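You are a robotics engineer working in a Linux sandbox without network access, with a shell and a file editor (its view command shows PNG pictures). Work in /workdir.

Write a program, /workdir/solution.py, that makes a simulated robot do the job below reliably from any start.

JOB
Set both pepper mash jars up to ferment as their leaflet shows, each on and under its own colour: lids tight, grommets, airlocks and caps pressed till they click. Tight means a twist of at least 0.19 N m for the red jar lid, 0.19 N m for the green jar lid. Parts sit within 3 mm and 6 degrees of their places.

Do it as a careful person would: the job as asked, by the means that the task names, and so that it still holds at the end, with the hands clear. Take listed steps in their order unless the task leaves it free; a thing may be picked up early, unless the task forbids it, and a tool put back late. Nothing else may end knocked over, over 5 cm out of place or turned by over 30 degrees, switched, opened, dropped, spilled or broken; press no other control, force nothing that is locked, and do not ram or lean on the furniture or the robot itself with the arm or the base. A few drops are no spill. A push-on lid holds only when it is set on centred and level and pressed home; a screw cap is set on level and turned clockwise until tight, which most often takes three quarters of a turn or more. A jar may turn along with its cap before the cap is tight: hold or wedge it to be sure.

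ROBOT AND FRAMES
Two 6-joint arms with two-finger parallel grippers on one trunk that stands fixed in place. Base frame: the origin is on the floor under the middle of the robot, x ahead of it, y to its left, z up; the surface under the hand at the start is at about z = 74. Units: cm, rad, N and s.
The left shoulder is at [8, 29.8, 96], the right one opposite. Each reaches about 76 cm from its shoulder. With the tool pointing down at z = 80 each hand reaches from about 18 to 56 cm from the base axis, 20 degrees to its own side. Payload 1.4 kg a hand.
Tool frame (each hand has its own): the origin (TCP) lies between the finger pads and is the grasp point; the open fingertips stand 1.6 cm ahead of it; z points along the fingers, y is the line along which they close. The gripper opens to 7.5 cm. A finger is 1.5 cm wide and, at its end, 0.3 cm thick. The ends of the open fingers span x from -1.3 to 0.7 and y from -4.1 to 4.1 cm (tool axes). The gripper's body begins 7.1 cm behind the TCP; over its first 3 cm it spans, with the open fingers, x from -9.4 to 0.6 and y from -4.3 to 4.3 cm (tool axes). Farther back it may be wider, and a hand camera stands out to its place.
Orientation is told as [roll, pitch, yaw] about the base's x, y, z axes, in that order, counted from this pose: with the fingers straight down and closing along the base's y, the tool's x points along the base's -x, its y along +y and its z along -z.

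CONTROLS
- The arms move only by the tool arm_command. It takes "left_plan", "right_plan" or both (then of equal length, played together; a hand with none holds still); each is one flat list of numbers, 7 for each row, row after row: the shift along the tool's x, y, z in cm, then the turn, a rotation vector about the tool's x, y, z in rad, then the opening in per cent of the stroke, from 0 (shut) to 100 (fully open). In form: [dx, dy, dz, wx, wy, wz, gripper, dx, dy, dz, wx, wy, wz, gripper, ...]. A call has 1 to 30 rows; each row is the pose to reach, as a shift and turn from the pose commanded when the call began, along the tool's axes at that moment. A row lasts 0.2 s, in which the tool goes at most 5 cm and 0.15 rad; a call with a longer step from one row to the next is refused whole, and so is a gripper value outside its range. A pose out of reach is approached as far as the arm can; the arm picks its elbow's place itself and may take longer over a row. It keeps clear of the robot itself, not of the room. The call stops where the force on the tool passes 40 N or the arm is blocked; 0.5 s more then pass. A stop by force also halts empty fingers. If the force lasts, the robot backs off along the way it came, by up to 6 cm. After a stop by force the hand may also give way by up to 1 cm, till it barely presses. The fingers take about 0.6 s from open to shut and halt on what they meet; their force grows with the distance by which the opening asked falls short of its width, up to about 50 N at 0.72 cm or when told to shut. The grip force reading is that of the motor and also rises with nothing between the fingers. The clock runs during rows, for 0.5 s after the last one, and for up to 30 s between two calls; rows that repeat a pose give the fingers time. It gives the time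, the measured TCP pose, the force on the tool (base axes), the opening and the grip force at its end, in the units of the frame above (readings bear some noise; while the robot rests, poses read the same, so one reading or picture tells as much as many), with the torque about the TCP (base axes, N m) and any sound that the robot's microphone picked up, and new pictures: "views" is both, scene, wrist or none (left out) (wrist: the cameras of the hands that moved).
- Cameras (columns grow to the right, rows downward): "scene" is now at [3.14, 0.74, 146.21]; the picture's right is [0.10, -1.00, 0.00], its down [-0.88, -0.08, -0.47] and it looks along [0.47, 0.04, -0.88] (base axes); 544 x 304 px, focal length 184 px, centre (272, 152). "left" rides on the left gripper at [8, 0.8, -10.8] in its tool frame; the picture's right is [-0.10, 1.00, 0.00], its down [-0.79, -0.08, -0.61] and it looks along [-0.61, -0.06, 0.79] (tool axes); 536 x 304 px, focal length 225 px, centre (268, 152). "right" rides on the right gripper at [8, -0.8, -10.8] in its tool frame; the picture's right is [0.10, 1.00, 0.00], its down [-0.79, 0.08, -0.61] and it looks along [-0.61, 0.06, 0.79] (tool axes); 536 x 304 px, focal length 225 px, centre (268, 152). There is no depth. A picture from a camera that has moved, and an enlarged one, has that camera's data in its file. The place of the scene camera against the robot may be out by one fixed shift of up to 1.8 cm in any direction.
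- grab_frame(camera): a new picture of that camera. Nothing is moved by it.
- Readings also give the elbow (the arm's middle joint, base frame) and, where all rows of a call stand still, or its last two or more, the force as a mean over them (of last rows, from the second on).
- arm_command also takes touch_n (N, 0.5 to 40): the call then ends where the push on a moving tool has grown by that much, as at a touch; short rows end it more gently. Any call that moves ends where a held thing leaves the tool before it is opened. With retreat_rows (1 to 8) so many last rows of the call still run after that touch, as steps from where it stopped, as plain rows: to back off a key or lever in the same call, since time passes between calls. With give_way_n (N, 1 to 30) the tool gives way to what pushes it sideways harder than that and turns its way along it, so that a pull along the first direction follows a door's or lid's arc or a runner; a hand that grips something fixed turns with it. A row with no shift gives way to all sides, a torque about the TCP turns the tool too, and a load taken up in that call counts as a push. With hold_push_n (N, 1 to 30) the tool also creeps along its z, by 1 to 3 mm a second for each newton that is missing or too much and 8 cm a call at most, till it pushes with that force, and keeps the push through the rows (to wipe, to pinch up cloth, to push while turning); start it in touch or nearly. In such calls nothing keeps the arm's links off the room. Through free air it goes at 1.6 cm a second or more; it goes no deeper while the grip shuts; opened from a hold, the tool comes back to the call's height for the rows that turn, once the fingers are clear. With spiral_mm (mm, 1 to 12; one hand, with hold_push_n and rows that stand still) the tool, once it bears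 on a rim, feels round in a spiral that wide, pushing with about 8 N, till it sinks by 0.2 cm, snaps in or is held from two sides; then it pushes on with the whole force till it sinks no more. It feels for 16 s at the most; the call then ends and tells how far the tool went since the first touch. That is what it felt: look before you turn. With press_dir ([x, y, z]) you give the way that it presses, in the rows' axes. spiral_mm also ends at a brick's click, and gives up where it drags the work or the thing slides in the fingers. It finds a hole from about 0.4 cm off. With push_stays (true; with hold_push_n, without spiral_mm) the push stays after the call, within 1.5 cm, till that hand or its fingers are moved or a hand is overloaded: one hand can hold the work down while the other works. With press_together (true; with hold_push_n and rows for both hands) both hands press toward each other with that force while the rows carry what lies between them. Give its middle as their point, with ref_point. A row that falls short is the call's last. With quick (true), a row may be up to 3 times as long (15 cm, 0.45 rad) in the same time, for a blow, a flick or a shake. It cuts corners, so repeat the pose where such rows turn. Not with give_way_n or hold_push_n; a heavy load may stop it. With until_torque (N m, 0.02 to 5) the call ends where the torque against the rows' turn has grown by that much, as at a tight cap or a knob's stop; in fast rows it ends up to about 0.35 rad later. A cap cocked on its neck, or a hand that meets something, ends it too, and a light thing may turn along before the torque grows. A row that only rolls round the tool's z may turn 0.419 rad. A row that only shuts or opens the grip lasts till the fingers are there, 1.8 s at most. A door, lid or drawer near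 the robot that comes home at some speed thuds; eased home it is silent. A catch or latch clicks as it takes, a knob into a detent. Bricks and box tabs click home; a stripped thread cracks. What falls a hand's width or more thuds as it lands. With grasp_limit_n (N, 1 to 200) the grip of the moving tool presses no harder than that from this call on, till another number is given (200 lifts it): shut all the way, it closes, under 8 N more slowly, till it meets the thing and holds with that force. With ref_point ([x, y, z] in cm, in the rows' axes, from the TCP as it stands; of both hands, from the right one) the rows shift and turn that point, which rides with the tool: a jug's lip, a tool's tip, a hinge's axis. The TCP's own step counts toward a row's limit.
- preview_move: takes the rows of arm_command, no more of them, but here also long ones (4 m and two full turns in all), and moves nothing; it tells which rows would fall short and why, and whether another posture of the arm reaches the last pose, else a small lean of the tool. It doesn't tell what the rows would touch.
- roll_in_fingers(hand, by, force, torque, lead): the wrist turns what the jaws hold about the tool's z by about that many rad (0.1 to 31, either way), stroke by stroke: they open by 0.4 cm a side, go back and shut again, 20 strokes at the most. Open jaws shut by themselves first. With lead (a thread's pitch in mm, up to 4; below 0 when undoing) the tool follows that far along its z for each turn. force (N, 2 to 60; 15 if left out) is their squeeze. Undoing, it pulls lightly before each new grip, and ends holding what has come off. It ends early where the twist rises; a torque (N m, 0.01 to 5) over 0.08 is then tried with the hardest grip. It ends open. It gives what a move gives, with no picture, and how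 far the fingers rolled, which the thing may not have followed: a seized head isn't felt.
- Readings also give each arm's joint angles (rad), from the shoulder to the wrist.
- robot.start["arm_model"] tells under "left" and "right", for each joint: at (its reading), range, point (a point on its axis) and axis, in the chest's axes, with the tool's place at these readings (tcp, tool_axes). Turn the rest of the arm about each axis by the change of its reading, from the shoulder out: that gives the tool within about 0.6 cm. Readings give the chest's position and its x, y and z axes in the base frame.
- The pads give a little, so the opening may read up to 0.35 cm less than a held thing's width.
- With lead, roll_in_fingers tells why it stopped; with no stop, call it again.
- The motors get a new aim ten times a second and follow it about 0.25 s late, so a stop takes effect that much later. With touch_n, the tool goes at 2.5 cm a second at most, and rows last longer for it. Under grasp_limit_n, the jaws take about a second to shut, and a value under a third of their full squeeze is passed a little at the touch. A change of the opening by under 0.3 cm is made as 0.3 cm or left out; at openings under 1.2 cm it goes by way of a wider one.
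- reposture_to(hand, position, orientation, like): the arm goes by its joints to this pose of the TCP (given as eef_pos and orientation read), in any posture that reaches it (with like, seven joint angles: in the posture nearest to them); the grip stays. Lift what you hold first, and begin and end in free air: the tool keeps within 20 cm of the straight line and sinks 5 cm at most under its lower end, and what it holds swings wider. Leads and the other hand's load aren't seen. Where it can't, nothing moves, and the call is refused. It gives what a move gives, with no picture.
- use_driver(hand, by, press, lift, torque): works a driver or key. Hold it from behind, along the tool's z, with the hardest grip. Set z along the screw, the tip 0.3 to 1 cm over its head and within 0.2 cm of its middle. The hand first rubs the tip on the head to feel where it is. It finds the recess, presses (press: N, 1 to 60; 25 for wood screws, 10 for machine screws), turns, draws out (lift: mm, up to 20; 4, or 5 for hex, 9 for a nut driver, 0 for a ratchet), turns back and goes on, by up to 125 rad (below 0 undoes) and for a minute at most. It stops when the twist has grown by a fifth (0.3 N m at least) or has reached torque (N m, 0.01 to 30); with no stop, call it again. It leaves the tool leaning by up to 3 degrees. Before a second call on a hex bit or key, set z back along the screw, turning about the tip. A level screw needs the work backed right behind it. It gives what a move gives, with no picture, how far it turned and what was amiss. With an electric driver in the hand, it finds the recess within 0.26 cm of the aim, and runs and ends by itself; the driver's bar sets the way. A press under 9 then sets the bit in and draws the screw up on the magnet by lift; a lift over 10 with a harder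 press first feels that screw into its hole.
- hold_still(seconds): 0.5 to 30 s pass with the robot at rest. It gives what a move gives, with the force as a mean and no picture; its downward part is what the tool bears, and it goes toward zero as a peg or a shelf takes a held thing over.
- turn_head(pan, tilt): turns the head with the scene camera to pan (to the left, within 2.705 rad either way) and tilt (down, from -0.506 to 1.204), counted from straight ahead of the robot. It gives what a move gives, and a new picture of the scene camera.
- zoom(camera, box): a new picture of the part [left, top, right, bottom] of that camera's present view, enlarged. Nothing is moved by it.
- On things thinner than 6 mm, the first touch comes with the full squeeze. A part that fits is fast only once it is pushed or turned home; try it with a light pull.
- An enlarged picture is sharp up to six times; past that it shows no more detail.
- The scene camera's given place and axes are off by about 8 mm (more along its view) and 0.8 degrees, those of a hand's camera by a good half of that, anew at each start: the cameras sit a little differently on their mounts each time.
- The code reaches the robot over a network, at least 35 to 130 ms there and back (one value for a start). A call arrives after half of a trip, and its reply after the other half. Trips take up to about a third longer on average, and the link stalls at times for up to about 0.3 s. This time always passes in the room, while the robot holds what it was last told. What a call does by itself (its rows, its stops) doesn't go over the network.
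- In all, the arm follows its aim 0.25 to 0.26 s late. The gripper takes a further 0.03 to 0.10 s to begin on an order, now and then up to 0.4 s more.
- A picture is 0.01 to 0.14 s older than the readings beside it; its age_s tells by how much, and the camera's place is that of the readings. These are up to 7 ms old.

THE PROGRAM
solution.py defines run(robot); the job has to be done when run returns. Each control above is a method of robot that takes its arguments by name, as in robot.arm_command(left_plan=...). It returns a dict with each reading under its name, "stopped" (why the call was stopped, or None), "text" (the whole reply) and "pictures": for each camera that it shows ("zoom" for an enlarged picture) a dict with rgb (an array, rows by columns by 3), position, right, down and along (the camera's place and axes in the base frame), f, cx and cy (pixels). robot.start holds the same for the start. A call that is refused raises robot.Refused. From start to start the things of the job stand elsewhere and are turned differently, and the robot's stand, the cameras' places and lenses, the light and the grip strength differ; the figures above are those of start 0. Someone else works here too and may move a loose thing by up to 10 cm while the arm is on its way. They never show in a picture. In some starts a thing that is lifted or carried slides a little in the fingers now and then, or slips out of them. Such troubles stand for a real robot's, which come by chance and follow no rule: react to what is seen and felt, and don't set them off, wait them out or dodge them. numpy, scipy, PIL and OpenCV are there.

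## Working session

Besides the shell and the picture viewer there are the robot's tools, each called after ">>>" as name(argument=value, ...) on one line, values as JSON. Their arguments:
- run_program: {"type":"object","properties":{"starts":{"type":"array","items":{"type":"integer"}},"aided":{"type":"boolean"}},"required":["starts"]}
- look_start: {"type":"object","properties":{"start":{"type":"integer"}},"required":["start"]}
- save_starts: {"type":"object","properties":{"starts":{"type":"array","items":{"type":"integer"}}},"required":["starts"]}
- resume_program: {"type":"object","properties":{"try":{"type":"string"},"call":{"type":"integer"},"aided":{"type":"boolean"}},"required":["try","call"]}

Start 0 reads:
clock: 0.0
left_eef_pos: [29.2, 26.67, 96.12]
left_orientation: [0.005, -0.005, -0.002]
left_contact_force: [0.3, 0.7, -0.9]
left_moment: [0.01, 0.01, 0.03]
left_finger_gap: 7.5
left_grasp_force: 0.0
left_joint angles: [0.124, 0.021, 0.0, 1.878, 1.237, 1.576, 0.12]
left_elbow: [8.61, 29.69, 122.39]
right_eef_pos: [27.2, -1.59, 96.36]
right_orientation: [0.016, -0.002, 0.004]
right_contact_force: [-0.5, 0.8, -0.7]
right_moment: [0.01, -0.01, 0.0]
right_finger_gap: 7.5
right_grasp_force: 0.2
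right_joint angles: [0.834, 0.419, 0.0, 1.382, 1.328, 1.56, 0.831]
right_elbow: [14.6, -20.6, 120.09]
chest position: [-0.0, -0.0, 96.01]
chest axes: [[1.0, -0.0002, 0.0], [0.0002, 1.0, 0.0], [0.0, 0.0, 1.0]]
head pan, tilt: [0.096, 1.08]
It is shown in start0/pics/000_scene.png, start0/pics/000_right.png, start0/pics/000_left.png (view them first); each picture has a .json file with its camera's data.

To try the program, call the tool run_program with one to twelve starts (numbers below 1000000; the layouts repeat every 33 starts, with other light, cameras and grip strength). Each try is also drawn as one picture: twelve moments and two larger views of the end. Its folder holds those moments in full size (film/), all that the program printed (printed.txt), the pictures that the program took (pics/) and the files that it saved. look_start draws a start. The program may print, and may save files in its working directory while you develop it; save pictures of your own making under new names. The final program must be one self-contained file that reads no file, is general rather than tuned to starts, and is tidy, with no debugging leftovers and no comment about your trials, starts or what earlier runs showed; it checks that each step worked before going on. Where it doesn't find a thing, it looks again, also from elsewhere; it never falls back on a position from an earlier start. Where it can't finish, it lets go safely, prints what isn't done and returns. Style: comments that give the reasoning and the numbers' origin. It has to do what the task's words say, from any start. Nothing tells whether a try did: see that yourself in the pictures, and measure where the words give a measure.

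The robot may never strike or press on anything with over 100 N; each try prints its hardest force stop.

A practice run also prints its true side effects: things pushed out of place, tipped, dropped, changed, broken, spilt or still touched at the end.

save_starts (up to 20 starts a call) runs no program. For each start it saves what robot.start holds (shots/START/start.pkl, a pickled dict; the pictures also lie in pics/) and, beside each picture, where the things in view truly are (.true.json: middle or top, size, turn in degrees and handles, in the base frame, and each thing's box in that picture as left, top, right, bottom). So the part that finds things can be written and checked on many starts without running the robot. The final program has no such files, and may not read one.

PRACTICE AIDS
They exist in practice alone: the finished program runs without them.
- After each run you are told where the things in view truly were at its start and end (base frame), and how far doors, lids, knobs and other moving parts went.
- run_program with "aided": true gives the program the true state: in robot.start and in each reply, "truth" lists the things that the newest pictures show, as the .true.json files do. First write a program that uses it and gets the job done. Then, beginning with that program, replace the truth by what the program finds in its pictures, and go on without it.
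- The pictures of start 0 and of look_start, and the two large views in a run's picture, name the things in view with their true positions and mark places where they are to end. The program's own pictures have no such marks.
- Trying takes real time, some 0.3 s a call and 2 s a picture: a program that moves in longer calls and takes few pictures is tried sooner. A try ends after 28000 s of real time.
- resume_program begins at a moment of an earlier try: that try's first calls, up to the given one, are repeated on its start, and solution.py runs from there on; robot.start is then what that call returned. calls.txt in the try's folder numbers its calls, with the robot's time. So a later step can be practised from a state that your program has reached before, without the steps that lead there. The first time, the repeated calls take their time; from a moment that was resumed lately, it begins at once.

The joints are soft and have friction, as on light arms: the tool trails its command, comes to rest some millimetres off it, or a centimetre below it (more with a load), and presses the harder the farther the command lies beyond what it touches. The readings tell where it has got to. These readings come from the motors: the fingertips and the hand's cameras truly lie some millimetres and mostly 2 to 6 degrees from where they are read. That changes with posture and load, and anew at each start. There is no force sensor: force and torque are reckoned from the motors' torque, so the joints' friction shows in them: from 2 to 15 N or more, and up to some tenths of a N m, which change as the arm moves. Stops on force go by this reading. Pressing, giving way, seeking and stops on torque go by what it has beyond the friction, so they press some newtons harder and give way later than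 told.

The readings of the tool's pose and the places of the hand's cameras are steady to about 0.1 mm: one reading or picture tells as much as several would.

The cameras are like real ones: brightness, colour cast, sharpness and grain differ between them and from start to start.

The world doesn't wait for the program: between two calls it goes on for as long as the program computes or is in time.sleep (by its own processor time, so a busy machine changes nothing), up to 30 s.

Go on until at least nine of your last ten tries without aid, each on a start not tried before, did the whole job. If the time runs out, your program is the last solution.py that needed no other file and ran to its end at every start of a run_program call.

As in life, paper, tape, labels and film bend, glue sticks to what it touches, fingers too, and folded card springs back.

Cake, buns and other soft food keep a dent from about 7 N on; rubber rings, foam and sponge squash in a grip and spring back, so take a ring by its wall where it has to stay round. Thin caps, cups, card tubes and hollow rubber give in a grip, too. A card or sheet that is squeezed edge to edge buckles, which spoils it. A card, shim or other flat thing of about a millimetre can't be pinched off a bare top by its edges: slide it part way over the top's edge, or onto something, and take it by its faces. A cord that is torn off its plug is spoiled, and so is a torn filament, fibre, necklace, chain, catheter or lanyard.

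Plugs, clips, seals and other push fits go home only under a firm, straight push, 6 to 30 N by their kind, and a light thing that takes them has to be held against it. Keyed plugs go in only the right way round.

```bash
cd /workdir; ls -laR . | head -50; cat start0/pics/*.json; nproc; free -g; python3 --version
```

```text
.:
total 16
drwxr-xr-x  4 agent agent 4096 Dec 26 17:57 .
drwxr-xr-x 22 root  root  4096 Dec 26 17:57 ..
drwxr-xr-x  2 agent agent 4096 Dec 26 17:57 pics
drwxr-xr-x  3 agent agent 4096 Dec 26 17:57 start0

./pics:
total 8
drwxr-xr-x 2 agent agent 4096 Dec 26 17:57 .
drwxr-xr-x 4 agent agent 4096 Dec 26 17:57 ..

./start0:
total 12
drwxr-xr-x 3 agent agent 4096 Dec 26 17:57 .
drwxr-xr-x 4 agent agent 4096 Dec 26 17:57 ..
drwxr-xr-x 2 agent agent 4096 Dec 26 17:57 pics

./start0/pics:
total 680
drwxr-xr-x 2 agent agent   4096 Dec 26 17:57 .
drwxr-xr-x 3 agent agent   4096 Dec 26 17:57 ..
-rw-r--r-- 1 agent agent    196 Jan  1  1970 000_left.json
-rw-r--r-- 1 agent agent 222112 Jan  1  1970 000_left.png
-rw-r--r-- 1 agent agent    195 Jan  1  1970 000_right.json
-rw-r--r-- 1 agent agent 209756 Jan  1  1970 000_right.png
-rw-r--r-- 1 agent agent    193 Jan  1  1970 000_scene.json
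-rw-r--r-- 1 agent agent 236441 Jan  1  1970 000_scene.png
{"position": [21.13, 27.49, 106.84], "right": [0.0987, 0.9951, 0.0039], "down": [0.7837, -0.0801, 0.616], "along": [0.6133, -0.0576, -0.7877], "f": 225.4, "cx": 268.0, "cy": 152.0, "age_s": 0.034}{"position": [19.17, -2.48, 107.11], "right": [-0.1023, 0.9947, 0.0146], "down": [0.7858, 0.0718, 0.6142], "along": [0.6099, 0.0744, -0.789], "f": 225.4, "cx": 268.0, "cy": 152.0, "age_s": 0.048}{"position": [3.14, 0.74, 146.21], "right": [0.0956, -0.9954, 0.0], "down": [-0.8785, -0.0844, -0.4703], "along": [0.4681, 0.045, -0.8825], "f": 183.5, "cx": 272.0, "cy": 152.0, "age_s": 0.033}2
               total        used        free      shared  buff/cache   available
Mem:               3           0           3           0           0           3
Swap:              0           0           0
Python 3.13.15
```

View /workdir/start0/pics/000_scene.png

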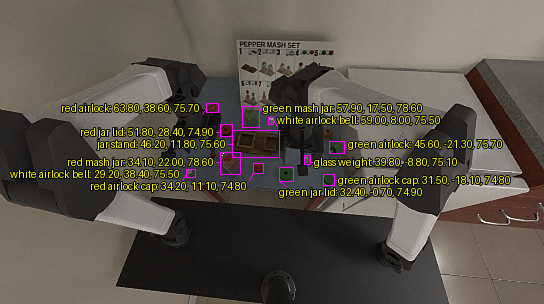

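View /workdir/start0/pics/000_right.png

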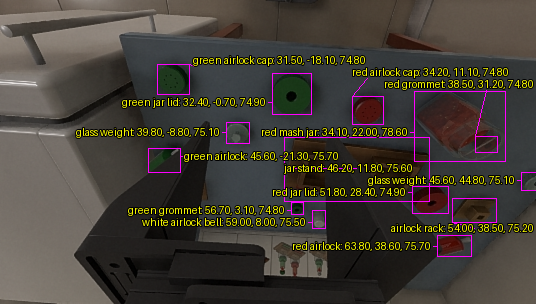

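View /workdir/start0/pics/000_left.png

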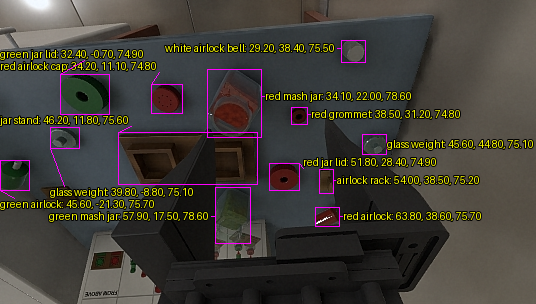

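>>> save_starts(starts=[0,1,2,3,4,5,6,7,8,9,10,11,12,13,14,15,16,17,18,19])

```text
shots/0: start.pkl, pics/000_scene.true.json, pics/000_right.true.json, pics/000_left.true.json
shots/1: start.pkl, pics/000_scene.true.json, pics/000_right.true.json, pics/000_left.true.json
shots/2: start.pkl, pics/000_scene.true.json, pics/000_right.true.json, pics/000_left.true.json
shots/3: start.pkl, pics/000_scene.true.json, pics/000_right.true.json, pics/000_left.true.json
shots/4: start.pkl, pics/000_scene.true.json, pics/000_right.true.json, pics/000_left.true.json
shots/5: start.pkl, pics/000_scene.true.json, pics/000_right.true.json, pics/000_left.true.json
shots/6: start.pkl, pics/000_scene.true.json, pics/000_right.true.json, pics/000_left.true.json
shots/7: start.pkl, pics/000_scene.true.json, pics/000_right.true.json, pics/000_left.true.json
shots/8: start.pkl, pics/000_scene.true.json, pics/000_right.true.json, pics/000_left.true.json
shots/9: start.pkl, pics/000_scene.true.json, pics/000_right.true.json, pics/000_left.true.json
shots/10: start.pkl, pics/000_scene.true.json, pics/000_right.true.json, pics/000_left.true.json
shots/11: start.pkl, pics/000_scene.true.json, pics/000_right.true.json, pics/000_left.true.json
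shots/12: start.pkl, pics/000_scene.true.json, pics/000_right.true.json, pics/000_left.true.json
shots/13: start.pkl, pics/000_scene.true.json, pics/000_right.true.json, pics/000_left.true.json
shots/14: start.pkl, pics/000_scene.true.json, pics/000_right.true.json, pics/000_left.true.json
shots/15: start.pkl, pics/000_scene.true.json, pics/000_right.true.json, pics/000_left.true.json
shots/16: start.pkl, pics/000_scene.true.json, pics/000_right.true.json, pics/000_left.true.json
shots/17: start.pkl, pics/000_scene.true.json, pics/000_right.true.json, pics/000_left.true.json
shots/18: start.pkl, pics/000_scene.true.json, pics/000_right.true.json, pics/000_left.true.json
shots/19: start.pkl, pics/000_scene.true.json, pics/000_right.true.json, pics/000_left.true.json
```

>>> look_start(start=1)

```text
clock: 0.0
left_eef_pos: [28.08, 18.18, 100.81]
left_orientation: [0.007, -0.004, -0.005]
left_contact_force: [0.4, 0.5, -0.4]
left_moment: [-0.03, -0.03, 0.02]
left_finger_gap: 7.5
left_grasp_force: 0.1
left_joint angles: [0.424, 0.072, 0.0, 1.639, 1.429, 1.578, 0.419]
left_elbow: [9.5, 28.39, 122.28]
right_eef_pos: [28.76, -42.54, 95.76]
right_orientation: [-0.011, -0.002, -0.007]
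right_contact_force: [-0.6, -0.5, -0.2]
right_moment: [-0.01, -0.01, 0.02]
right_finger_gap: 7.5
right_grasp_force: 0.1
right_joint angles: [-0.428, 0.103, 0.0, 1.805, 1.229, 1.58, -0.422]
right_elbow: [10.32, -31.89, 122.3]
chest position: [0.01, -0.02, 96.0]
chest axes: [[1.0, 0.0, 0.0], [0.0, 1.0, 0.0], [0.0, 0.0, 1.0]]
head pan, tilt: [0.543, 1.154]
pictures: runs/002_start1/pics/000_scene.png, runs/002_start1/pics/000_right.png, runs/002_start1/pics/000_left.png
```

```bash
cd /workdir; ls -R shots/0 runs; cat shots/0/pics/000_scene.true.json; echo; cat shots/0/pics/000_left.true.json; python3 -c "
import pickle
d=pickle.load(open('shots/0/start.pkl','rb'))
for k,v in d.items():
    if k=='pictures':
        for c,p in v.items(): print(c,{a:(b if a!='rgb' else b.shape) for a,b in p.items()})
    else: print(k,':',v)
"; pip list 2>/dev/null
```

```text
runs:
002_start1

runs/002_start1:
pics

runs/002_start1/pics:
000_left.json
000_left.png
000_right.json
000_right.png
000_scene.json
000_scene.png

shots/0:
pics
start.pkl

shots/0/pics:
000_left.json
000_left.png
000_left.true.json
000_right.json
000_right.png
000_right.true.json
000_scene.json
000_scene.png
000_scene.true.json
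{"time_s": 0.0, "things": [{"name": "jar stand", "centre": [46.2, 11.8, 75.6], "size": [23.0, 11.2, 3.2], "yaw": 87.0, "tilt": 0, "foot_top_z": [74.0, 77.2], "box": [232, 130, 279, 157]}, {"name": "red mash jar", "centre": [34.1, 22.0, 78.6], "size": [5.6, 5.6, 9.2], "yaw": 52.0, "tilt": 0, "foot_top_z": [74.0, 83.2], "box": [220, 152, 240, 174]}, {"name": "glass weight", "centre": [45.6, 44.8, 75.1], "size": [3.8, 3.8, 2.3], "yaw": 57.0, "tilt": 0, "foot_top_z": [74.0, 76.3]}, {"name": "white airlock bell", "centre": [29.2, 38.4, 75.5], "size": [2.2, 2.2, 3.0], "yaw": 110.0, "tilt": 0, "foot_top_z": [74.0, 76.9], "box": [186, 169, 195, 177]}, {"name": "green mash jar", "centre": [57.9, 17.5, 78.6], "size": [5.6, 5.6, 9.2], "yaw": -130.0, "tilt": 0, "foot_top_z": [74.0, 83.2], "box": [242, 106, 259, 127]}, {"name": "glass weight", "centre": [39.8, -8.8, 75.1], "size": [3.8, 3.8, 2.3], "yaw": 68.0, "tilt": 0, "foot_top_z": [74.0, 76.3], "box": [304, 155, 310, 164]}, {"name": "white airlock bell", "centre": [59.0, 8.0, 75.5], "size": [2.2, 2.2, 3.0], "yaw": -70.0, "tilt": 0, "foot_top_z": [74.0, 76.9], "box": [268, 117, 273, 124]}, {"name": "red jar lid", "centre": [51.8, 28.4, 74.9], "size": [5.6, 5.5, 1.8], "yaw": -168.0, "tilt": 0, "foot_top_z": [74.0, 75.8], "box": [220, 124, 232, 136]}, {"name": "red grommet", "centre": [38.5, 31.2, 74.8], "size": [2.4, 2.3, 1.6], "yaw": -100.0, "tilt": 0, "foot_top_z": [74.0, 75.6]}, {"name": "red airlock", "centre": [63.8, 38.6, 75.7], "size": [3.4, 3.4, 6.7], "yaw": 127.0, "tilt": 90, "foot_top_z": [74.0, 77.4], "box": [206, 103, 218, 112]}, {"name": "red airlock cap", "centre": [34.2, 11.1, 74.8], "size": [4.0, 4.0, 1.6], "yaw": 139.0, "tilt": 0, "foot_top_z": [74.0, 75.5], "box": [253, 163, 263, 173]}, {"name": "green jar lid", "centre":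 [32.4, -0.7, 74.9], "size": [5.6, 5.5, 1.8], "yaw": 165.0, "tilt": 0, "foot_top_z": [74.0, 75.8], "box": [279, 167, 293, 181]}, {"name": "green grommet", "centre": [56.7, 3.1, 74.8], "size": [2.4, 2.3, 1.6], "yaw": 20.0, "tilt": 0, "foot_top_z": [74.0, 75.6]}, {"name": "green airlock", "centre": [45.6, -21.3, 75.7], "size": [3.4, 3.4, 6.7], "yaw": -48.0, "tilt": 90, "foot_top_z": [74.0, 77.4], "box": [329, 141, 344, 153]}, {"name": "green airlock cap", "centre": [31.5, -18.1, 74.8], "size": [4.0, 4.0, 1.6], "yaw": -56.0, "tilt": 0, "foot_top_z": [74.0, 75.5], "box": [323, 174, 334, 185]}, {"name": "airlock rack", "centre": [54.0, 38.5, 75.2], "size": [5.6, 5.6, 2.4], "yaw": -90.0, "tilt": 0, "foot_top_z": [74.0, 76.4]}]}
{"time_s": 0.0, "things": [{"name": "jar stand", "centre": [46.2, 11.8, 75.6], "size": [23.0, 11.2, 3.2], "yaw": 87.0, "tilt": 0, "foot_top_z": [74.0, 77.2], "box": [118, 132, 257, 184]}, {"name": "red mash jar", "centre": [34.1, 22.0, 78.6], "size": [5.6, 5.6, 9.2], "yaw": 52.0, "tilt": 0, "foot_top_z": [74.0, 83.2], "box": [207, 69, 261, 137]}, {"name": "glass weight", "centre": [45.6, 44.8, 75.1], "size": [3.8, 3.8, 2.3], "yaw": 57.0, "tilt": 0, "foot_top_z": [74.0, 76.3], "box": [362, 134, 386, 154]}, {"name": "white airlock bell", "centre": [29.2, 38.4, 75.5], "size": [2.2, 2.2, 3.0], "yaw": 110.0, "tilt": 0, "foot_top_z": [74.0, 76.9], "box": [341, 40, 365, 62]}, {"name": "green mash jar", "centre": [57.9, 17.5, 78.6], "size": [5.6, 5.6, 9.2], "yaw": -130.0, "tilt": 0, "foot_top_z": [74.0, 83.2], "box": [215, 187, 250, 243]}, {"name": "glass weight", "centre": [39.8, -8.8, 75.1], "size": [3.8, 3.8, 2.3], "yaw": 68.0, "tilt": 0, "foot_top_z": [74.0, 76.3], "box": [50, 127, 79, 148]}, {"name": "white airlock bell", "centre": [59.0, 8.0, 75.5], "size":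 [2.2, 2.2, 3.0], "yaw": -70.0, "tilt": 0, "foot_top_z": [74.0, 76.9]}, {"name": "red jar lid", "centre": [51.8, 28.4, 74.9], "size": [5.6, 5.5, 1.8], "yaw": -168.0, "tilt": 0, "foot_top_z": [74.0, 75.8], "box": [269, 163, 299, 190]}, {"name": "red grommet", "centre": [38.5, 31.2, 74.8], "size": [2.4, 2.3, 1.6], "yaw": -100.0, "tilt": 0, "foot_top_z": [74.0, 75.6], "box": [291, 107, 307, 124]}, {"name": "red airlock", "centre": [63.8, 38.6, 75.7], "size": [3.4, 3.4, 6.7], "yaw": 127.0, "tilt": 90, "foot_top_z": [74.0, 77.4], "box": [315, 207, 339, 226]}, {"name": "red airlock cap", "centre": [34.2, 11.1, 74.8], "size": [4.0, 4.0, 1.6], "yaw": 139.0, "tilt": 0, "foot_top_z": [74.0, 75.5], "box": [151, 84, 182, 113]}, {"name": "green jar lid", "centre": [32.4, -0.7, 74.9], "size": [5.6, 5.5, 1.8], "yaw": 165.0, "tilt": 0, "foot_top_z": [74.0, 75.8], "box": [60, 74, 109, 114]}, {"name": "green grommet", "centre": [56.7, 3.1, 74.8], "size": [2.4, 2.3, 1.6], "yaw": 20.0, "tilt": 0, "foot_top_z": [74.0, 75.6]}, {"name": "green airlock", "centre": [45.6, -21.3, 75.7], "size": [3.4, 3.4, 6.7], "yaw": -48.0, "tilt": 90, "foot_top_z": [74.0, 77.4], "box": [0, 160, 29, 190]}, {"name": "green airlock cap", "centre": [31.5, -18.1, 74.8], "size": [4.0, 4.0, 1.6], "yaw": -56.0, "tilt": 0, "foot_top_z": [74.0, 75.5]}, {"name": "airlock rack", "centre": [54.0, 38.5, 75.2], "size": [5.6, 5.6, 2.4], "yaw": -90.0, "tilt": 0, "foot_top_z": [74.0, 76.4], "box": [319, 169, 333, 193]}]}stopped : None
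text : clock: 0.0
left_eef_pos: [29.2, 26.67, 96.12]
left_orientation: [0.005, -0.005, -0.002]
left_contact_force: [0.3, 0.7, -0.9]
left_moment: [0.01, 0.01, 0.03]
left_finger_gap: 7.5
left_grasp_force: 0.0
left_joint angles: [0.124, 0.021, 0.0, 1.878, 1.237, 1.576, 0.12]
left_elbow: [8.61, 29.69, 122.39]
right_eef_pos: [27.2, -1.59, 96.36]
right_orientation: [0.016, -0.002, 0.004]
right_contact_force: [-0.5, 0.8, -0.7]
right_moment: [0.01, -0.01, 0.0]
right_finger_gap: 7.5
right_grasp_force: 0.2
right_joint angles: [0.834, 0.419, 0.0, 1.382, 1.328, 1.56, 0.831]
right_elbow: [14.6, -20.6, 120.09]
chest position: [-0.0, -0.0, 96.01]
chest axes: [[1.0, -0.0002, 0.0], [0.0002, 1.0, 0.0], [0.0, 0.0, 1.0]]
head pan, tilt: [0.096, 1.08]
clock : 0.0
left_eef_pos : [29.2, 26.67, 96.12]
left_orientation : [0.005, -0.005, -0.002]
left_contact_force : [0.3, 0.7, -0.9]
left_moment : [0.01, 0.01, 0.03]
left_finger_gap : 7.5
left_grasp_force : 0.0
left_joint angles : [0.124, 0.021, 0.0, 1.878, 1.237, 1.576, 0.12]
left_elbow : [8.61, 29.69, 122.39]
right_eef_pos : [27.2, -1.59, 96.36]
right_orientation : [0.016, -0.002, 0.004]
right_contact_force : [-0.5, 0.8, -0.7]
right_moment : [0.01, -0.01, 0.0]
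right_finger_gap : 7.5
right_grasp_force : 0.2
right_joint angles : [0.834, 0.419, 0.0, 1.382, 1.328, 1.56, 0.831]
right_elbow : [14.6, -20.6, 120.09]
chest position : [-0.0, -0.0, 96.01]
chest axes : [[1.0, -0.0002, 0.0], [0.0002, 1.0, 0.0], [0.0, 0.0, 1.0]]
head pan, tilt : [0.096, 1.08]
scene {'position': array([  3.14,   0.74, 146.21]), 'right': array([ 0.0956, -0.9954,  0.    ]), 'down': array([-0.8785, -0.0844, -0.4703]), 'along': array([ 0.4681,  0.045 , -0.8825]), 'f': 183.5, 'cx': 272.0, 'cy': 152.0, 'age_s': 0.033, 'rgb': (304, 544, 3)}
right {'position': array([ 19.17,  -2.48, 107.11]), 'right': array([-0.1023,  0.9947,  0.0146]), 'down': array([0.7858, 0.0718, 0.6142]), 'along': array([ 0.6099,  0.0744, -0.789 ]), 'f': 225.4, 'cx': 268.0, 'cy': 152.0, 'age_s': 0.048, 'rgb': (304, 536, 3)}
left {'position': array([ 21.13,  27.49, 106.84]), 'right': array([0.0987, 0.9951, 0.0039]), 'down': array([ 0.7837, -0.0801,  0.616 ]), 'along': array([ 0.6133, -0.0576, -0.7877]), 'f': 225.4, 'cx': 268.0, 'cy': 152.0, 'age_s': 0.034, 'rgb': (304, 536, 3)}
arm_model : {'left': {'at': [0.12339, 0.02147, 0.0, 1.87763, 1.23761, 1.57586, 0.12095], 'range': [[-2.58309, 3.01942], [-1.53589, 2.05949], [0.0, 0.0], [0.03491, 3.05433], [-1.53589, 1.53589], [0.03491, 3.10669], [-2.05949, 2.05949]], 'point': [[6.0, 30.0, -4.09], [7.98, 29.75, 0.0], [7.98, 29.75, 0.0], [8.55, 29.68, 26.39], [33.48, 26.59, 24.17], [37.44, 26.1, 16.79], [33.54, 26.6, 13.24]], 'axis': [[0.0, 0.0, -1.0], [0.1231, 0.9924, 0.0], [0.0, 0.0, 0.0], [0.1231, 0.9924, 0.0], [0.1231, 0.9924, 0.0], [0.9924, -0.1231, 0.0048], [-0.0054, -0.0044, 1.0]], 'slides': [False, False, False, False, False, False, False], 'tcp': [29.21, 26.67, 0.12], 'tool_axes': [[-1.0, 0.0024, -0.0054], [0.0024, 1.0, 0.0044], [0.0054, 0.0044,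 -1.0]]}, 'right': {'at': [0.83392, 0.41905, 0.0, 1.38143, 1.32854, 1.5612, 0.83008], 'range': [[-2.58309, 3.01942], [-1.53589, 2.05949], [0.0, 0.0], [0.03491, 3.05433], [-1.53589, 1.53589], [0.03491, 3.10669], [-2.05949, 2.05949]], 'point': [[6.0, -30.0, -4.09], [7.34, -28.52, 0.0], [7.34, -28.52, 0.0], [14.56, -20.56, 24.12], [31.51, -1.88, 24.38], [34.23, 1.11, 17.03], [31.58, -1.76, 13.45]], 'axis': [[0.0, 0.0, 1.0], [-0.7406, 0.672, 0.0], [0.0, 0.0, 0.0], [-0.7406, 0.672, 0.0], [-0.7406, 0.672, 0.0], [-0.6719, -0.7405, -0.0125], [0.0013, 0.0157, -0.9999]], 'slides': [False, False, False, False, False, False, False], 'tcp': [27.19, -1.57, 0.35], 'tool_axes': [[-1.0, -0.0039, -0.0013], [-0.0039, 0.9999, 0.0157], [0.0013, 0.0157, -0.9999]]}}
```

View /workdir/runs/002_start1/pics/000_scene.png

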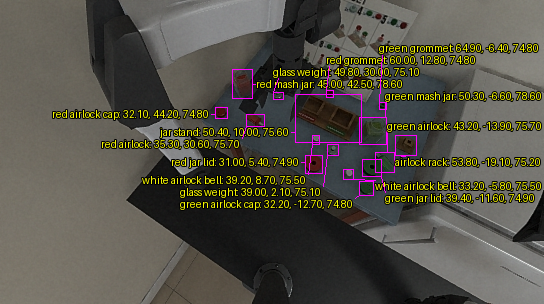

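```bash
cd /workdir; cat > solution.py <<'E'
import numpy as np
from PIL import Image
from scipy.spatial.transform import Rotation as Rot
R0=np.diag([-1.,1,-1])
def pose(r,h):
    return np.array(r[h+'_eef_pos']), Rot.from_euler('xyz',r[h+'_orientation']).as_matrix()@R0
def run(robot):
    s=robot.start
    print(dir(robot))
    for h,y in (('left',55),('right',-45)):
        r=robot.reposture_to(hand=h,position=[20,y,100],orientation=[0,0,0])
        print(r['text'])
    r=robot.turn_head(pan=0.2,tilt=0.85)
    print(r['text'])
    for i,b in enumerate([[200,60,380,160],[220,60,311,111],[270,60,361,111],[220,100,311,151],[270,100,361,151],[180,130,380,250]]):
        r=robot.zoom(camera='scene',box=b)
        print(r['text'],{k:(v if k!='rgb' else v.shape) for k,v in r['pictures']['zoom'].items()})
E
python3 - <<'E'
import json,pickle
for s in range(20):
    t=json.load(open(f'/workdir/shots/{s}/pics/000_scene.true.json'))['things']
    d=pickle.load(open(f'/workdir/shots/{s}/start.pkl','rb'))
    print(s,len(t),d['left_eef_pos'],d['right_eef_pos'],d['head pan, tilt'] if 'head pan, tilt' in d else None)
    print('   ','; '.join(f"{x['name']} {x['centre'][:2]} {x['yaw']:.0f}" for x in t if x['name'] in ('jar stand','airlock rack','red mash jar','green mash jar','red airlock','green airlock')), t[0]['foot_top_z'], t[0]['size'])
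E
```

```text
0 16 [29.2, 26.67, 96.12] [27.2, -1.59, 96.36] [0.096, 1.08]
    jar stand [46.2, 11.8] 87; red mash jar [34.1, 22.0] 52; green mash jar [57.9, 17.5] -130; red airlock [63.8, 38.6] 127; green airlock [45.6, -21.3] -48; airlock rack [54.0, 38.5] -90 [74.0, 77.2] [23.0, 11.2, 3.2]
1 16 [28.08, 18.18, 100.81] [28.76, -42.54, 95.76] [0.543, 1.154]
    jar stand [50.4, 10.0] -90; red mash jar [45.0, 42.5] -30; green mash jar [50.3, -6.6] -149; red airlock [35.3, 30.6] -98; green airlock [43.2, -13.9] -29; airlock rack [53.8, -19.1] -91 [74.0, 77.2] [23.0, 11.2, 3.2]
2 16 [31.87, 34.9, 96.05] [31.09, -36.47, 95.71] [0.14, 1.012]
    jar stand [55.4, 15.0] -90; red mash jar [43.7, 36.2] -2; green mash jar [56.1, -4.7] -34; red airlock [46.5, 52.1] 151; green airlock [61.6, -17.9] -60; airlock rack [59.0, 43.5] -90 [74.0, 77.2] [23.0, 11.2, 3.2]
3 16 [33.74, 20.67, 98.86] [27.03, -2.89, 96.15] [0.106, 0.972]
    jar stand [63.1, 9.8] -94; red mash jar [80.0, 40.8] 142; green mash jar [41.8, 19.1] 18; red airlock [67.8, 27.2] 112; green airlock [44.7, -18.2] 35; airlock rack [64.0, 38.5] -90 [74.0, 77.2] [23.0, 11.2, 3.2]
4 16 [37.02, 20.92, 96.14] [31.61, -10.99, 96.13] [0.185, 1.063]
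    jar stand [53.9, 3.6] -91; red mash jar [58.1, 24.0] -89; green mash jar [46.6, -14.6] -70; red airlock [45.8, 34.7] 129; green airlock [28.8, -20.3] 127; airlock rack [54.0, 33.5] -90 [74.0, 77.2] [23.0, 11.2, 3.2]
5 16 [34.79, 18.33, 96.14] [27.96, -43.79, 101.16] [0.054, 1.026]
    jar stand [49.4, 4.4] -93; red mash jar [38.7, 36.0] -115; green mash jar [49.8, -12.9] -93; red airlock [59.3, 13.5] 121; green airlock [48.9, -19.4] 159; airlock rack [54.0, 33.5] -90 [74.0, 77.2] [23.0, 11.2, 3.2]
6 16 [32.29, 22.55, 96.05] [26.46, -6.35, 96.16] [0.016, 1.04]
    jar stand [46.5, 4.0] -91; red mash jar [62.2, 33.5] -138; green mash jar [68.7, -22.1] -65; red airlock [48.4, 24.3] -115; green airlock [52.8, -29.8] -45; airlock rack [49.0, 33.5] -90 [74.0, 77.2] [23.0, 11.2, 3.2]
7 16 [33.67, 25.44, 96.07] [27.05, -4.49, 99.83] [0.257, 1.059]
    jar stand [49.6, 11.2] -92; red mash jar [37.4, 41.8] -160; green mash jar [51.1, -7.6] 167; red airlock [61.2, 23.3] 96; green airlock [38.7, -2.5] 90; airlock rack [54.0, 38.5] -90 [74.0, 77.2] [23.0, 11.2, 3.2]
8 16 [33.08, 25.75, 96.17] [32.43, -8.28, 96.24] [0.087, 0.984]
    jar stand [50.1, 7.0] -49; red mash jar [49.9, 25.0] 153; green mash jar [53.4, -14.9] 34; red airlock [58.6, 29.7] -97; green airlock [62.9, -28.4] 109; airlock rack [53.9, 33.5] -91 [74.0, 77.2] [23.0, 11.2, 3.2]
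9 16 [32.74, 22.11, 96.12] [32.25, -8.9, 96.27] [-0.122, 0.855]
    jar stand [58.0, -1.9] -97; red mash jar [62.7, 23.2] 2; green mash jar [51.5, -24.5] -94; red airlock [78.7, 30.1] -125; green airlock [71.1, -22.8] -6; airlock rack [59.0, 33.5] -90 [74.0, 77.2] [23.0, 11.2, 3.2]
10 15 [34.55, 18.81, 96.24] [28.1, -43.77, 102.18] [-0.007, 0.925]
    jar stand [60.4, 5.2] 88; red mash jar [37.9, 27.6] -156; green mash jar [73.8, -24.2] 72; red airlock [70.7, 30.7] 82; green airlock [48.8, -22.0] -159 [74.0, 77.2] [23.0, 11.2, 3.2]
11 16 [32.04, 23.11, 96.02] [28.24, -43.85, 95.9] [-0.044, 0.986]
    jar stand [61.3, 5.5] -83; red mash jar [64.6, 23.5] -70; green mash jar [55.1, -23.4] -103; red airlock [45.3, 24.8] -178; green airlock [71.4, -19.2] 38; airlock rack [64.0, 33.5] -90 [74.0, 77.2] [23.0, 11.2, 3.2]
12 16 [29.99, 25.82, 99.37] [29.12, -41.88, 95.78] [0.396, 1.115]
    jar stand [51.5, 14.9] -88; red mash jar [33.4, 33.4] 81; green mash jar [59.4, -7.7] -96; green airlock [46.5, -4.7] -49; airlock rack [54.0, 38.5] -90; airlock rack [54.0, -18.5] -90 [74.0, 77.2] [23.0, 11.2, 3.2]
13 16 [35.2, 17.88, 96.13] [31.8, -10.31, 96.15] [0.293, 1.03]
    jar stand [57.9, 4.7] -97; red mash jar [52.8, 22.0] -11; green mash jar [67.7, -21.9] -137; red airlock [38.2, 40.6] 123; green airlock [41.7, -23.5] 90; airlock rack [59.0, 33.5] -90 [74.0, 77.2] [23.0, 11.2, 3.2]
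14 16 [37.06, 28.1, 96.1] [30.23, -39.02, 95.82] [0.518, 0.899]
    jar stand [55.4, 10.0] -90; red mash jar [46.5, 36.0] -2; green mash jar [37.5, -13.8] 49; red airlock [41.9, 45.0] 140; green airlock [49.0, -14.6] 76; airlock rack [59.0, 38.5] -90 [74.0, 77.2] [23.0, 11.2, 3.2]
15 16 [32.78, 21.73, 98.37] [27.77, -44.05, 100.27] [0.356, 1.035]
    jar stand [54.4, 5.2] -114; red mash jar [60.6, 24.0] -163; green mash jar [60.0, -15.5] -104; red airlock [48.3, 33.2] 68; green airlock [71.0, -26.2] -177; airlock rack [59.0, 33.5] -90 [74.0, 77.2] [23.0, 11.2, 3.2]
16 16 [29.93, 15.08, 102.51] [28.35, -42.98, 95.81] [0.182, 0.972]
    jar stand [58.2, 1.6] -96; red mash jar [57.1, 24.5] -140; green mash jar [41.6, -1.4] -11; red airlock [66.5, 34.4] -68; green airlock [68.9, -20.3] -22; airlock rack [59.0, -23.5] -90 [74.0, 77.2] [23.0, 11.2, 3.2]
17 16 [34.98, 18.29, 96.22] [27.42, -45.0, 96.03] [-0.014, 1.037]
    jar stand [56.7, 8.2] 90; green mash jar [37.1, -17.4] 89; red airlock [46.3, 30.2] -155; green airlock [44.3, -9.3] 144; airlock rack [59.0, -23.5] -90 [74.0, 77.2] [23.0, 11.2, 3.2]
18 16 [32.56, 21.97, 96.0] [29.34, -41.24, 98.69] [0.07, 1.012]
    jar stand [54.2, 7.4] -89; red mash jar [73.7, 32.8] 0; green mash jar [49.2, -12.8] -69; red airlock [39.8, 39.0] -40; green airlock [64.1, -11.1] 180; airlock rack [59.0, 33.5] -90; airlock rack [59.0, -23.5] -90 [74.0, 77.2] [23.0, 11.2, 3.2]
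19 16 [27.68, 18.46, 102.8] [27.17, -1.17, 98.97] [0.353, 1.08]
    jar stand [50.4, 10.0] -90; red mash jar [50.1, 30.0] -34; green mash jar [48.4, -8.6] 145; red airlock [39.1, 37.0] 66; green airlock [70.9, -14.4] -143; airlock rack [54.0, -18.5] -90 [74.0, 77.2] [23.0, 11.2, 3.2]
```

>>> run_program(starts=[0], aided=true)

```text
start 0: the program ran to its end; ended at 6 s after 9 calls; force stops 1, the hardest at 40 N; side effects: none; picture: runs/003_start0/film.png
truly, at the start (base frame, cm): jar stand middle [46.2, 11.8, 75.6], turned 87.0 degrees; red mash jar middle [34.1, 22.0, 78.6], turned 52.0 degrees; glass weight middle [45.6, 44.8, 75.1], turned 57.0 degrees; white airlock bell middle [29.2, 38.4, 75.5], turned 110.0 degrees; green mash jar middle [57.9, 17.5, 78.6], turned -130.0 degrees; glass weight middle [39.8, -8.8, 75.1], turned 68.0 degrees; white airlock bell middle [59.0, 8.0, 75.5], turned -70.0 degrees; red jar lid middle [51.8, 28.4, 74.9], turned -168.0 degrees; red grommet middle [38.5, 31.2, 74.8], turned -100.0 degrees; red airlock middle [63.8, 38.6, 75.7], turned 127.0 degrees; red airlock cap middle [34.2, 11.1, 74.8], turned 139.0 degrees; green jar lid middle [32.4, -0.7, 74.9], turned 165.0 degrees; green grommet middle [56.7, 3.1, 74.8], turned 20.0 degrees; green airlock middle [45.6, -21.3, 75.7], turned -48.0 degrees; green airlock cap middle [31.5, -18.1, 74.8], turned -56.0 degrees; airlock rack middle [54.0, 38.5, 75.2], turned -90.0 degrees
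truly, at the end (base frame, cm): jar stand middle [46.2, 11.8, 75.6], turned 87.0 degrees; red mash jar middle [34.1, 22.0, 78.6], turned 52.0 degrees; glass weight middle [45.6, 44.8, 75.1], turned 57.0 degrees; white airlock bell middle [29.2, 38.4, 75.5], turned 110.0 degrees; green mash jar middle [57.9, 17.5, 78.6], turned -130.0 degrees; glass weight middle [39.8, -8.8, 75.1], turned 68.0 degrees; white airlock bell middle [59.0, 8.0, 75.5], turned -70.0 degrees; red jar lid middle [51.8, 28.4, 74.9], turned -168.0 degrees; red grommet middle [38.5, 31.2, 74.8], turned -100.0 degrees; red airlock middle [63.8, 38.6, 75.7], turned 127.0 degrees; red airlock cap middle [34.2, 11.1, 74.8], turned 139.0 degrees; green jar lid middle [32.4, -0.7, 74.9], turned 165.0 degrees; green grommet middle [56.7, 3.1, 74.8], turned 20.0 degrees; green airlock middle [45.6, -21.3, 75.7], turned -48.0 degrees; green airlock cap middle [31.5, -18.1, 74.8], turned -56.0 degrees; airlock rack middle [54.0, 38.5, 75.2], turned -90.0 degrees
012]
left_contact_force: [1.9, 0.1, 1.2]
left_moment: [-0.01, 0.06, -0.03]
left_finger_gap: 7.5
left_grasp_force: 0.2
left_joint angles: [-0.464, 0.089, 0.0, 1.714, 1.323, 1.583, -0.476]
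left_elbow: [9.89, 31.89, 122.32]
right_eef_pos: [20.27, -45.27, 100.0]
right_orientation: [-0.01, -0.002, 0.0]
right_contact_force: [2.7, -0.8, 1.8]
right_moment: [-0.07, -0.01, 0.0]
right_finger_gap: 7.5
right_grasp_force: 0.0
right_joint angles: [-0.681, -0.122, 0.0, 1.861, 1.396, 1.578, -0.681]
right_elbow: [5.1, -29.2, 122.2]
chest position: [-0.0, -0.0, 96.01]
chest axes: [[1.0, 0.0, 0.0], [0.0, 1.0, 0.0], [0.0, 0.0, 1.0]]
head pan, tilt: [0.202, 0.852]
stops so far: 1, the hardest at 40 N
3.02 times; it has an f, cx and cy of its own {'position': array([  4.89,   1.93, 148.23]), 'right': array([ 0.2006, -0.9797,  0.    ]), 'down': array([-0.7369, -0.1509, -0.6589]), 'along': array([ 0.6455,  0.1322, -0.7522]), 'f': 554.6, 'cx': 217.6, 'cy': 278.9, 'age_s': 0.046, 'rgb': (304, 544, 3)}
5.96 times; it has an f, cx and cy of its own {'position': array([  4.89,   1.93, 148.23]), 'right': array([ 0.2006, -0.9797,  0.    ]), 'down': array([-0.7369, -0.1509, -0.6589]), 'along': array([ 0.6455,  0.1322, -0.7522]), 'f': 1093.8, 'cx': 310.7, 'cy': 548.4, 'age_s': 0.052, 'rgb': (304, 544, 3)}
5.96 times; it has an f, cx and cy of its own {'position': array([  4.89,   1.93, 148.23]), 'right': array([ 0.2006, -0.9797,  0.    ]), 'down': array([-0.7369, -0.1509, -0.6589]), 'along': array([ 0.6455,  0.1322, -0.7522]), 'f': 1093.8, 'cx': 12.7, 'cy': 548.4, 'age_s': 0.032, 'rgb': (304, 544, 3)}
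5.96 times; it has an f, cx and cy of its own {'position': array([  4.89,   1.93, 148.23]), 'right': array([ 0.2006, -0.9797,  0.    ]), 'down': array([-0.7369, -0.1509, -0.6589]), 'along': array([ 0.6455,  0.1322, -0.7522]), 'f': 1093.8, 'cx': 310.7, 'cy': 310.0, 'age_s': 0.021, 'rgb': (304, 544, 3)}
5.96 times; it has an f, cx and cy of its own {'position': array([  4.89,   1.93, 148.23]), 'right': array([ 0.2006, -0.9797,  0.    ]), 'down': array([-0.7369, -0.1509, -0.6589]), 'along': array([ 0.6455,  0.1322, -0.7522]), 'f': 1093.8, 'cx': 12.7, 'cy': 310.0, 'age_s': 0.037, 'rgb': (304, 544, 3)}
2.53 times; it has an f, cx and cy of its own {'position': array([  4.89,   1.93, 148.23]), 'right': array([ 0.2006, -0.9797,  0.    ]), 'down': array([-0.7369, -0.1509, -0.6589]), 'along': array([ 0.6455,  0.1322, -0.7522]), 'f': 464.9, 'cx': 251.7, 'cy': 55.7, 'age_s': 0.05, 'rgb': (304, 544, 3)}
```

```bash
cd /workdir; ls -R runs/003_start0; cat runs/003_start0/calls.txt; head -60 runs/003_start0/printed.txt
```

```text
runs/003_start0:
calls.txt
film
film.png
pics
printed.txt
solution.py

runs/003_start0/film:
00_0s.png
01_0s.png
02_0s.png
03_5s.png
04_5s.png
05_5s.png
06_5s.png
07_5s.png
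08_5s.png
09_6s.png
10_6s.png
11_6s.png

runs/003_start0/pics:
000_left.json
000_left.png
000_right.json
000_right.png
000_scene.json
000_scene.png
003_scene.json
003_scene.png
004_zoom.json
004_zoom.png
005_zoom.json
005_zoom.png
006_zoom.json
006_zoom.png
007_zoom.json
007_zoom.png
008_zoom.json
008_zoom.png
009_zoom.json
009_zoom.png
1 1.4 s reposture_to
2 3.2 s reposture_to
3 4.5 s turn_head
4 4.7 s zoom
5 4.8 s zoom
6 5.0 s zoom
7 5.3 s zoom
8 5.5 s zoom
9 5.6 s zoom
['Refused', '__class__', '__delattr__', '__dict__', '__dir__', '__doc__', '__eq__', '__firstlineno__', '__format__', '__ge__', '__getattr__', '__getattribute__', '__getstate__', '__gt__', '__hash__', '__init__', '__init_subclass__', '__le__', '__lt__', '__module__', '__ne__', '__new__', '__reduce__', '__reduce_ex__', '__repr__', '__setattr__', '__sizeof__', '__static_attributes__', '__str__', '__subclasshook__', '__weakref__', '_answer', '_n', 'start']
clock: 1.4
left_eef_pos: [28.08, 43.64, 98.46]
left_orientation: [0.016, -0.002, -0.01]
left_contact_force: [3.0, 0.5, 2.4]
left_moment: [-0.07, 0.12, -0.07]
left_finger_gap: 7.5
left_grasp_force: 0.0
left_joint angles: [-0.466, 0.089, 0.0, 1.714, 1.33, 1.585, -0.476]
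left_elbow: [9.89, 31.99, 122.3]
right_eef_pos: [27.22, -1.56, 96.36]
right_orientation: [0.016, -0.002, 0.004]
right_contact_force: [0.6, -0.5, -0.9]
right_moment: [0.01, -0.02, -0.01]
right_finger_gap: 7.5
right_grasp_force: 0.0
right_joint angles: [0.834, 0.419, 0.0, 1.382, 1.328, 1.56, 0.831]
right_elbow: [14.6, -20.6, 120.09]
the left forearm leant on something, up to 38 N
chest position: [-0.01, 0.01, 96.01]
chest axes: [[1.0, 0.0002, 0.0], [-0.0002, 1.0, 0.0], [0.0, 0.0, 1.0]]
head pan, tilt: [0.096, 1.08]
stops so far: 1, the hardest at 40 N
stopped (left hand): the force on the tool passed its limit at 40 N (the readings are from after the stop); the commanded pose is now the measured one
clock: 3.2
left_eef_pos: [28.28, 43.66, 98.44]
left_orientation: [0.018, -0.009, -0.012]
left_contact_force: [2.0, 0.8, 1.8]
left_moment: [0.0, 0.09, -0.03]
left_finger_gap: 7.5
left_grasp_force: 0.0
left_joint angles: [-0.464, 0.089, 0.0, 1.714, 1.323, 1.583, -0.476]
left_elbow: [9.89, 31.89, 122.32]
right_eef_pos: [20.28, -45.29, 100.01]
right_orientation: [-0.01, -0.002, 0.002]
right_contact_force: [4.0, -1.5, 2.9]
right_moment: [-0.08, 0.0, -0.07]
right_finger_gap: 7.5
right_grasp_force: 0.0
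right_joint angles: [-0.681, -0.122, 0.0, 1.861, 1.396, 1.578, -0.682]
right_elbow: [5.1, -29.2, 122.2]
chest position: [-0.0, -0.0, 96.01]
chest axes: [[1.0, -0.0001, 0.0], [0.0001, 1.0, 0.0], [0.0, 0.0, 1.0]]
head pan, tilt: [0.096, 1.08]
stops so far: 1, the hardest at 40 N
clock: 4.5
left_eef_pos: [28.28, 43.66, 98.43]
left_orientation: [0.018, -0.009, -0.012]
left_contact_force: [1.9, 0.1, 1.2]
left_moment: [-0.01, 0.06, -0.03]
left_finger_gap: 7.5
left_grasp_force: 0.2
left_joint angles: [-0.464, 0.089, 0.0, 1.714, 1.323, 1.583, -0.476]
left_elbow: [9.89, 31.89, 122.32]
right_eef_pos: [20.27, -45.27, 100.0]
right_orientation: [-0.01, -0.002, 0.0]
right_contact_force: [2.7, -0.8, 1.8]
right_moment: [-0.07, -0.01, 0.0]
right_finger_gap: 7.5
right_grasp_force: 0.0
```

View /workdir/runs/003_start0/film.png

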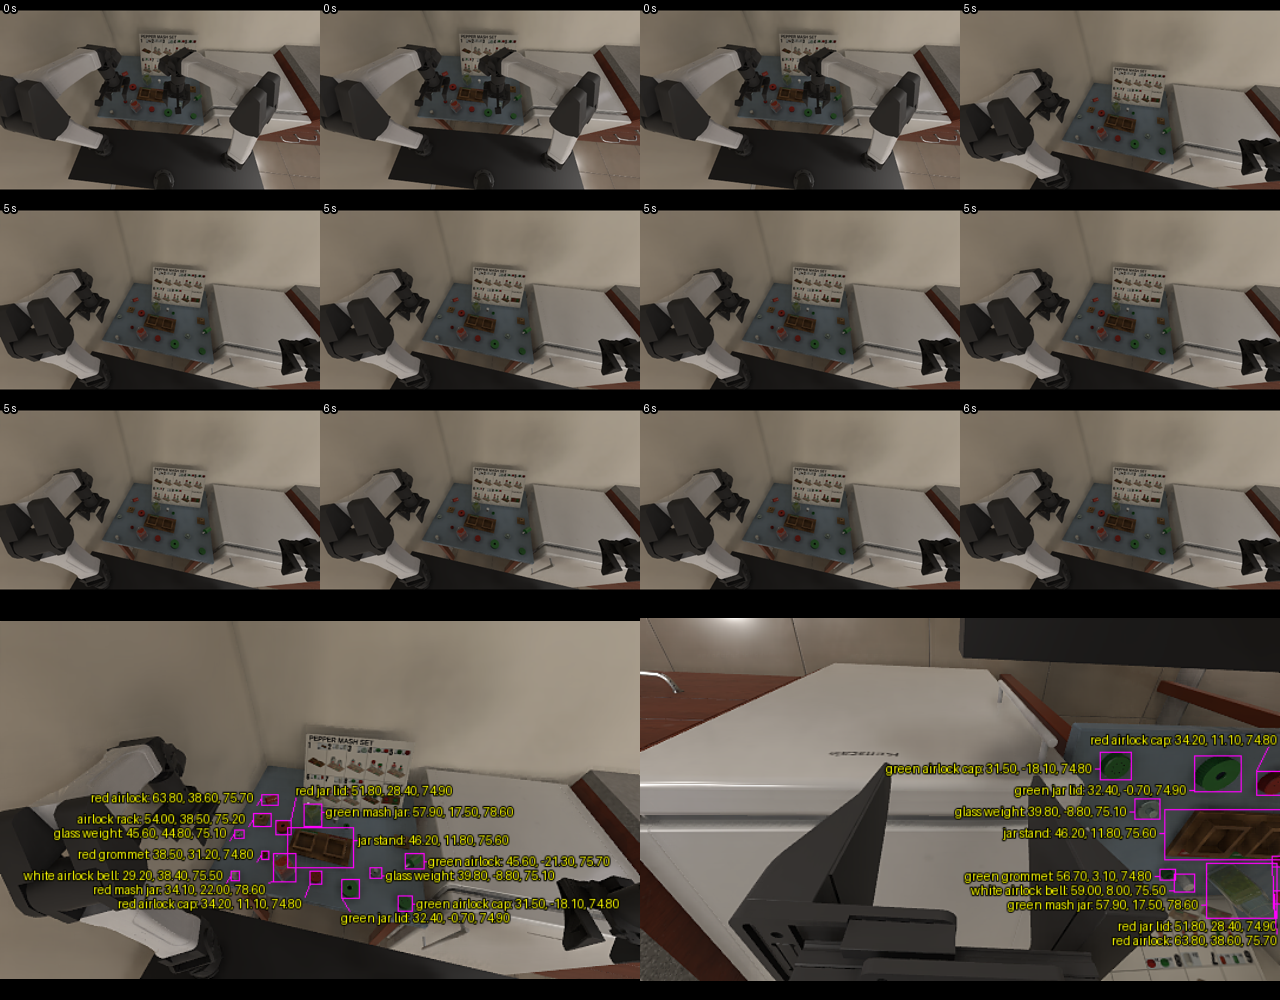

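```bash
cd /workdir; mkdir -p tmp; cat > mont.py <<'E'
import sys
from PIL import Image
def mont(files,out,cols=2,scale=1.0):
    ims=[Image.open(f).convert('RGB') if isinstance(f,str) else f for f in files]
    ims=[i.resize((int(i.width*scale),int(i.height*scale)),Image.LANCZOS) for i in ims]
    w=max(i.width for i in ims);h=max(i.height for i in ims)
    rows=(len(ims)+cols-1)//cols
    M=Image.new('RGB',(w*cols,h*rows))
    for k,i in enumerate(ims): M.paste(i,((k%cols)*w,(k//cols)*h))
    M.save(out)
if __name__=='__main__':
    mont(sys.argv[4:],sys.argv[1],int(sys.argv[2]),float(sys.argv[3]))
E
python3 mont.py tmp/a.png 2 1.5 runs/003_start0/pics/00[5-8]_zoom.png;python3 mont.py tmp/b.png 1 2 runs/003_start0/pics/00[49]_zoom.png
```

```text
(no output)
```

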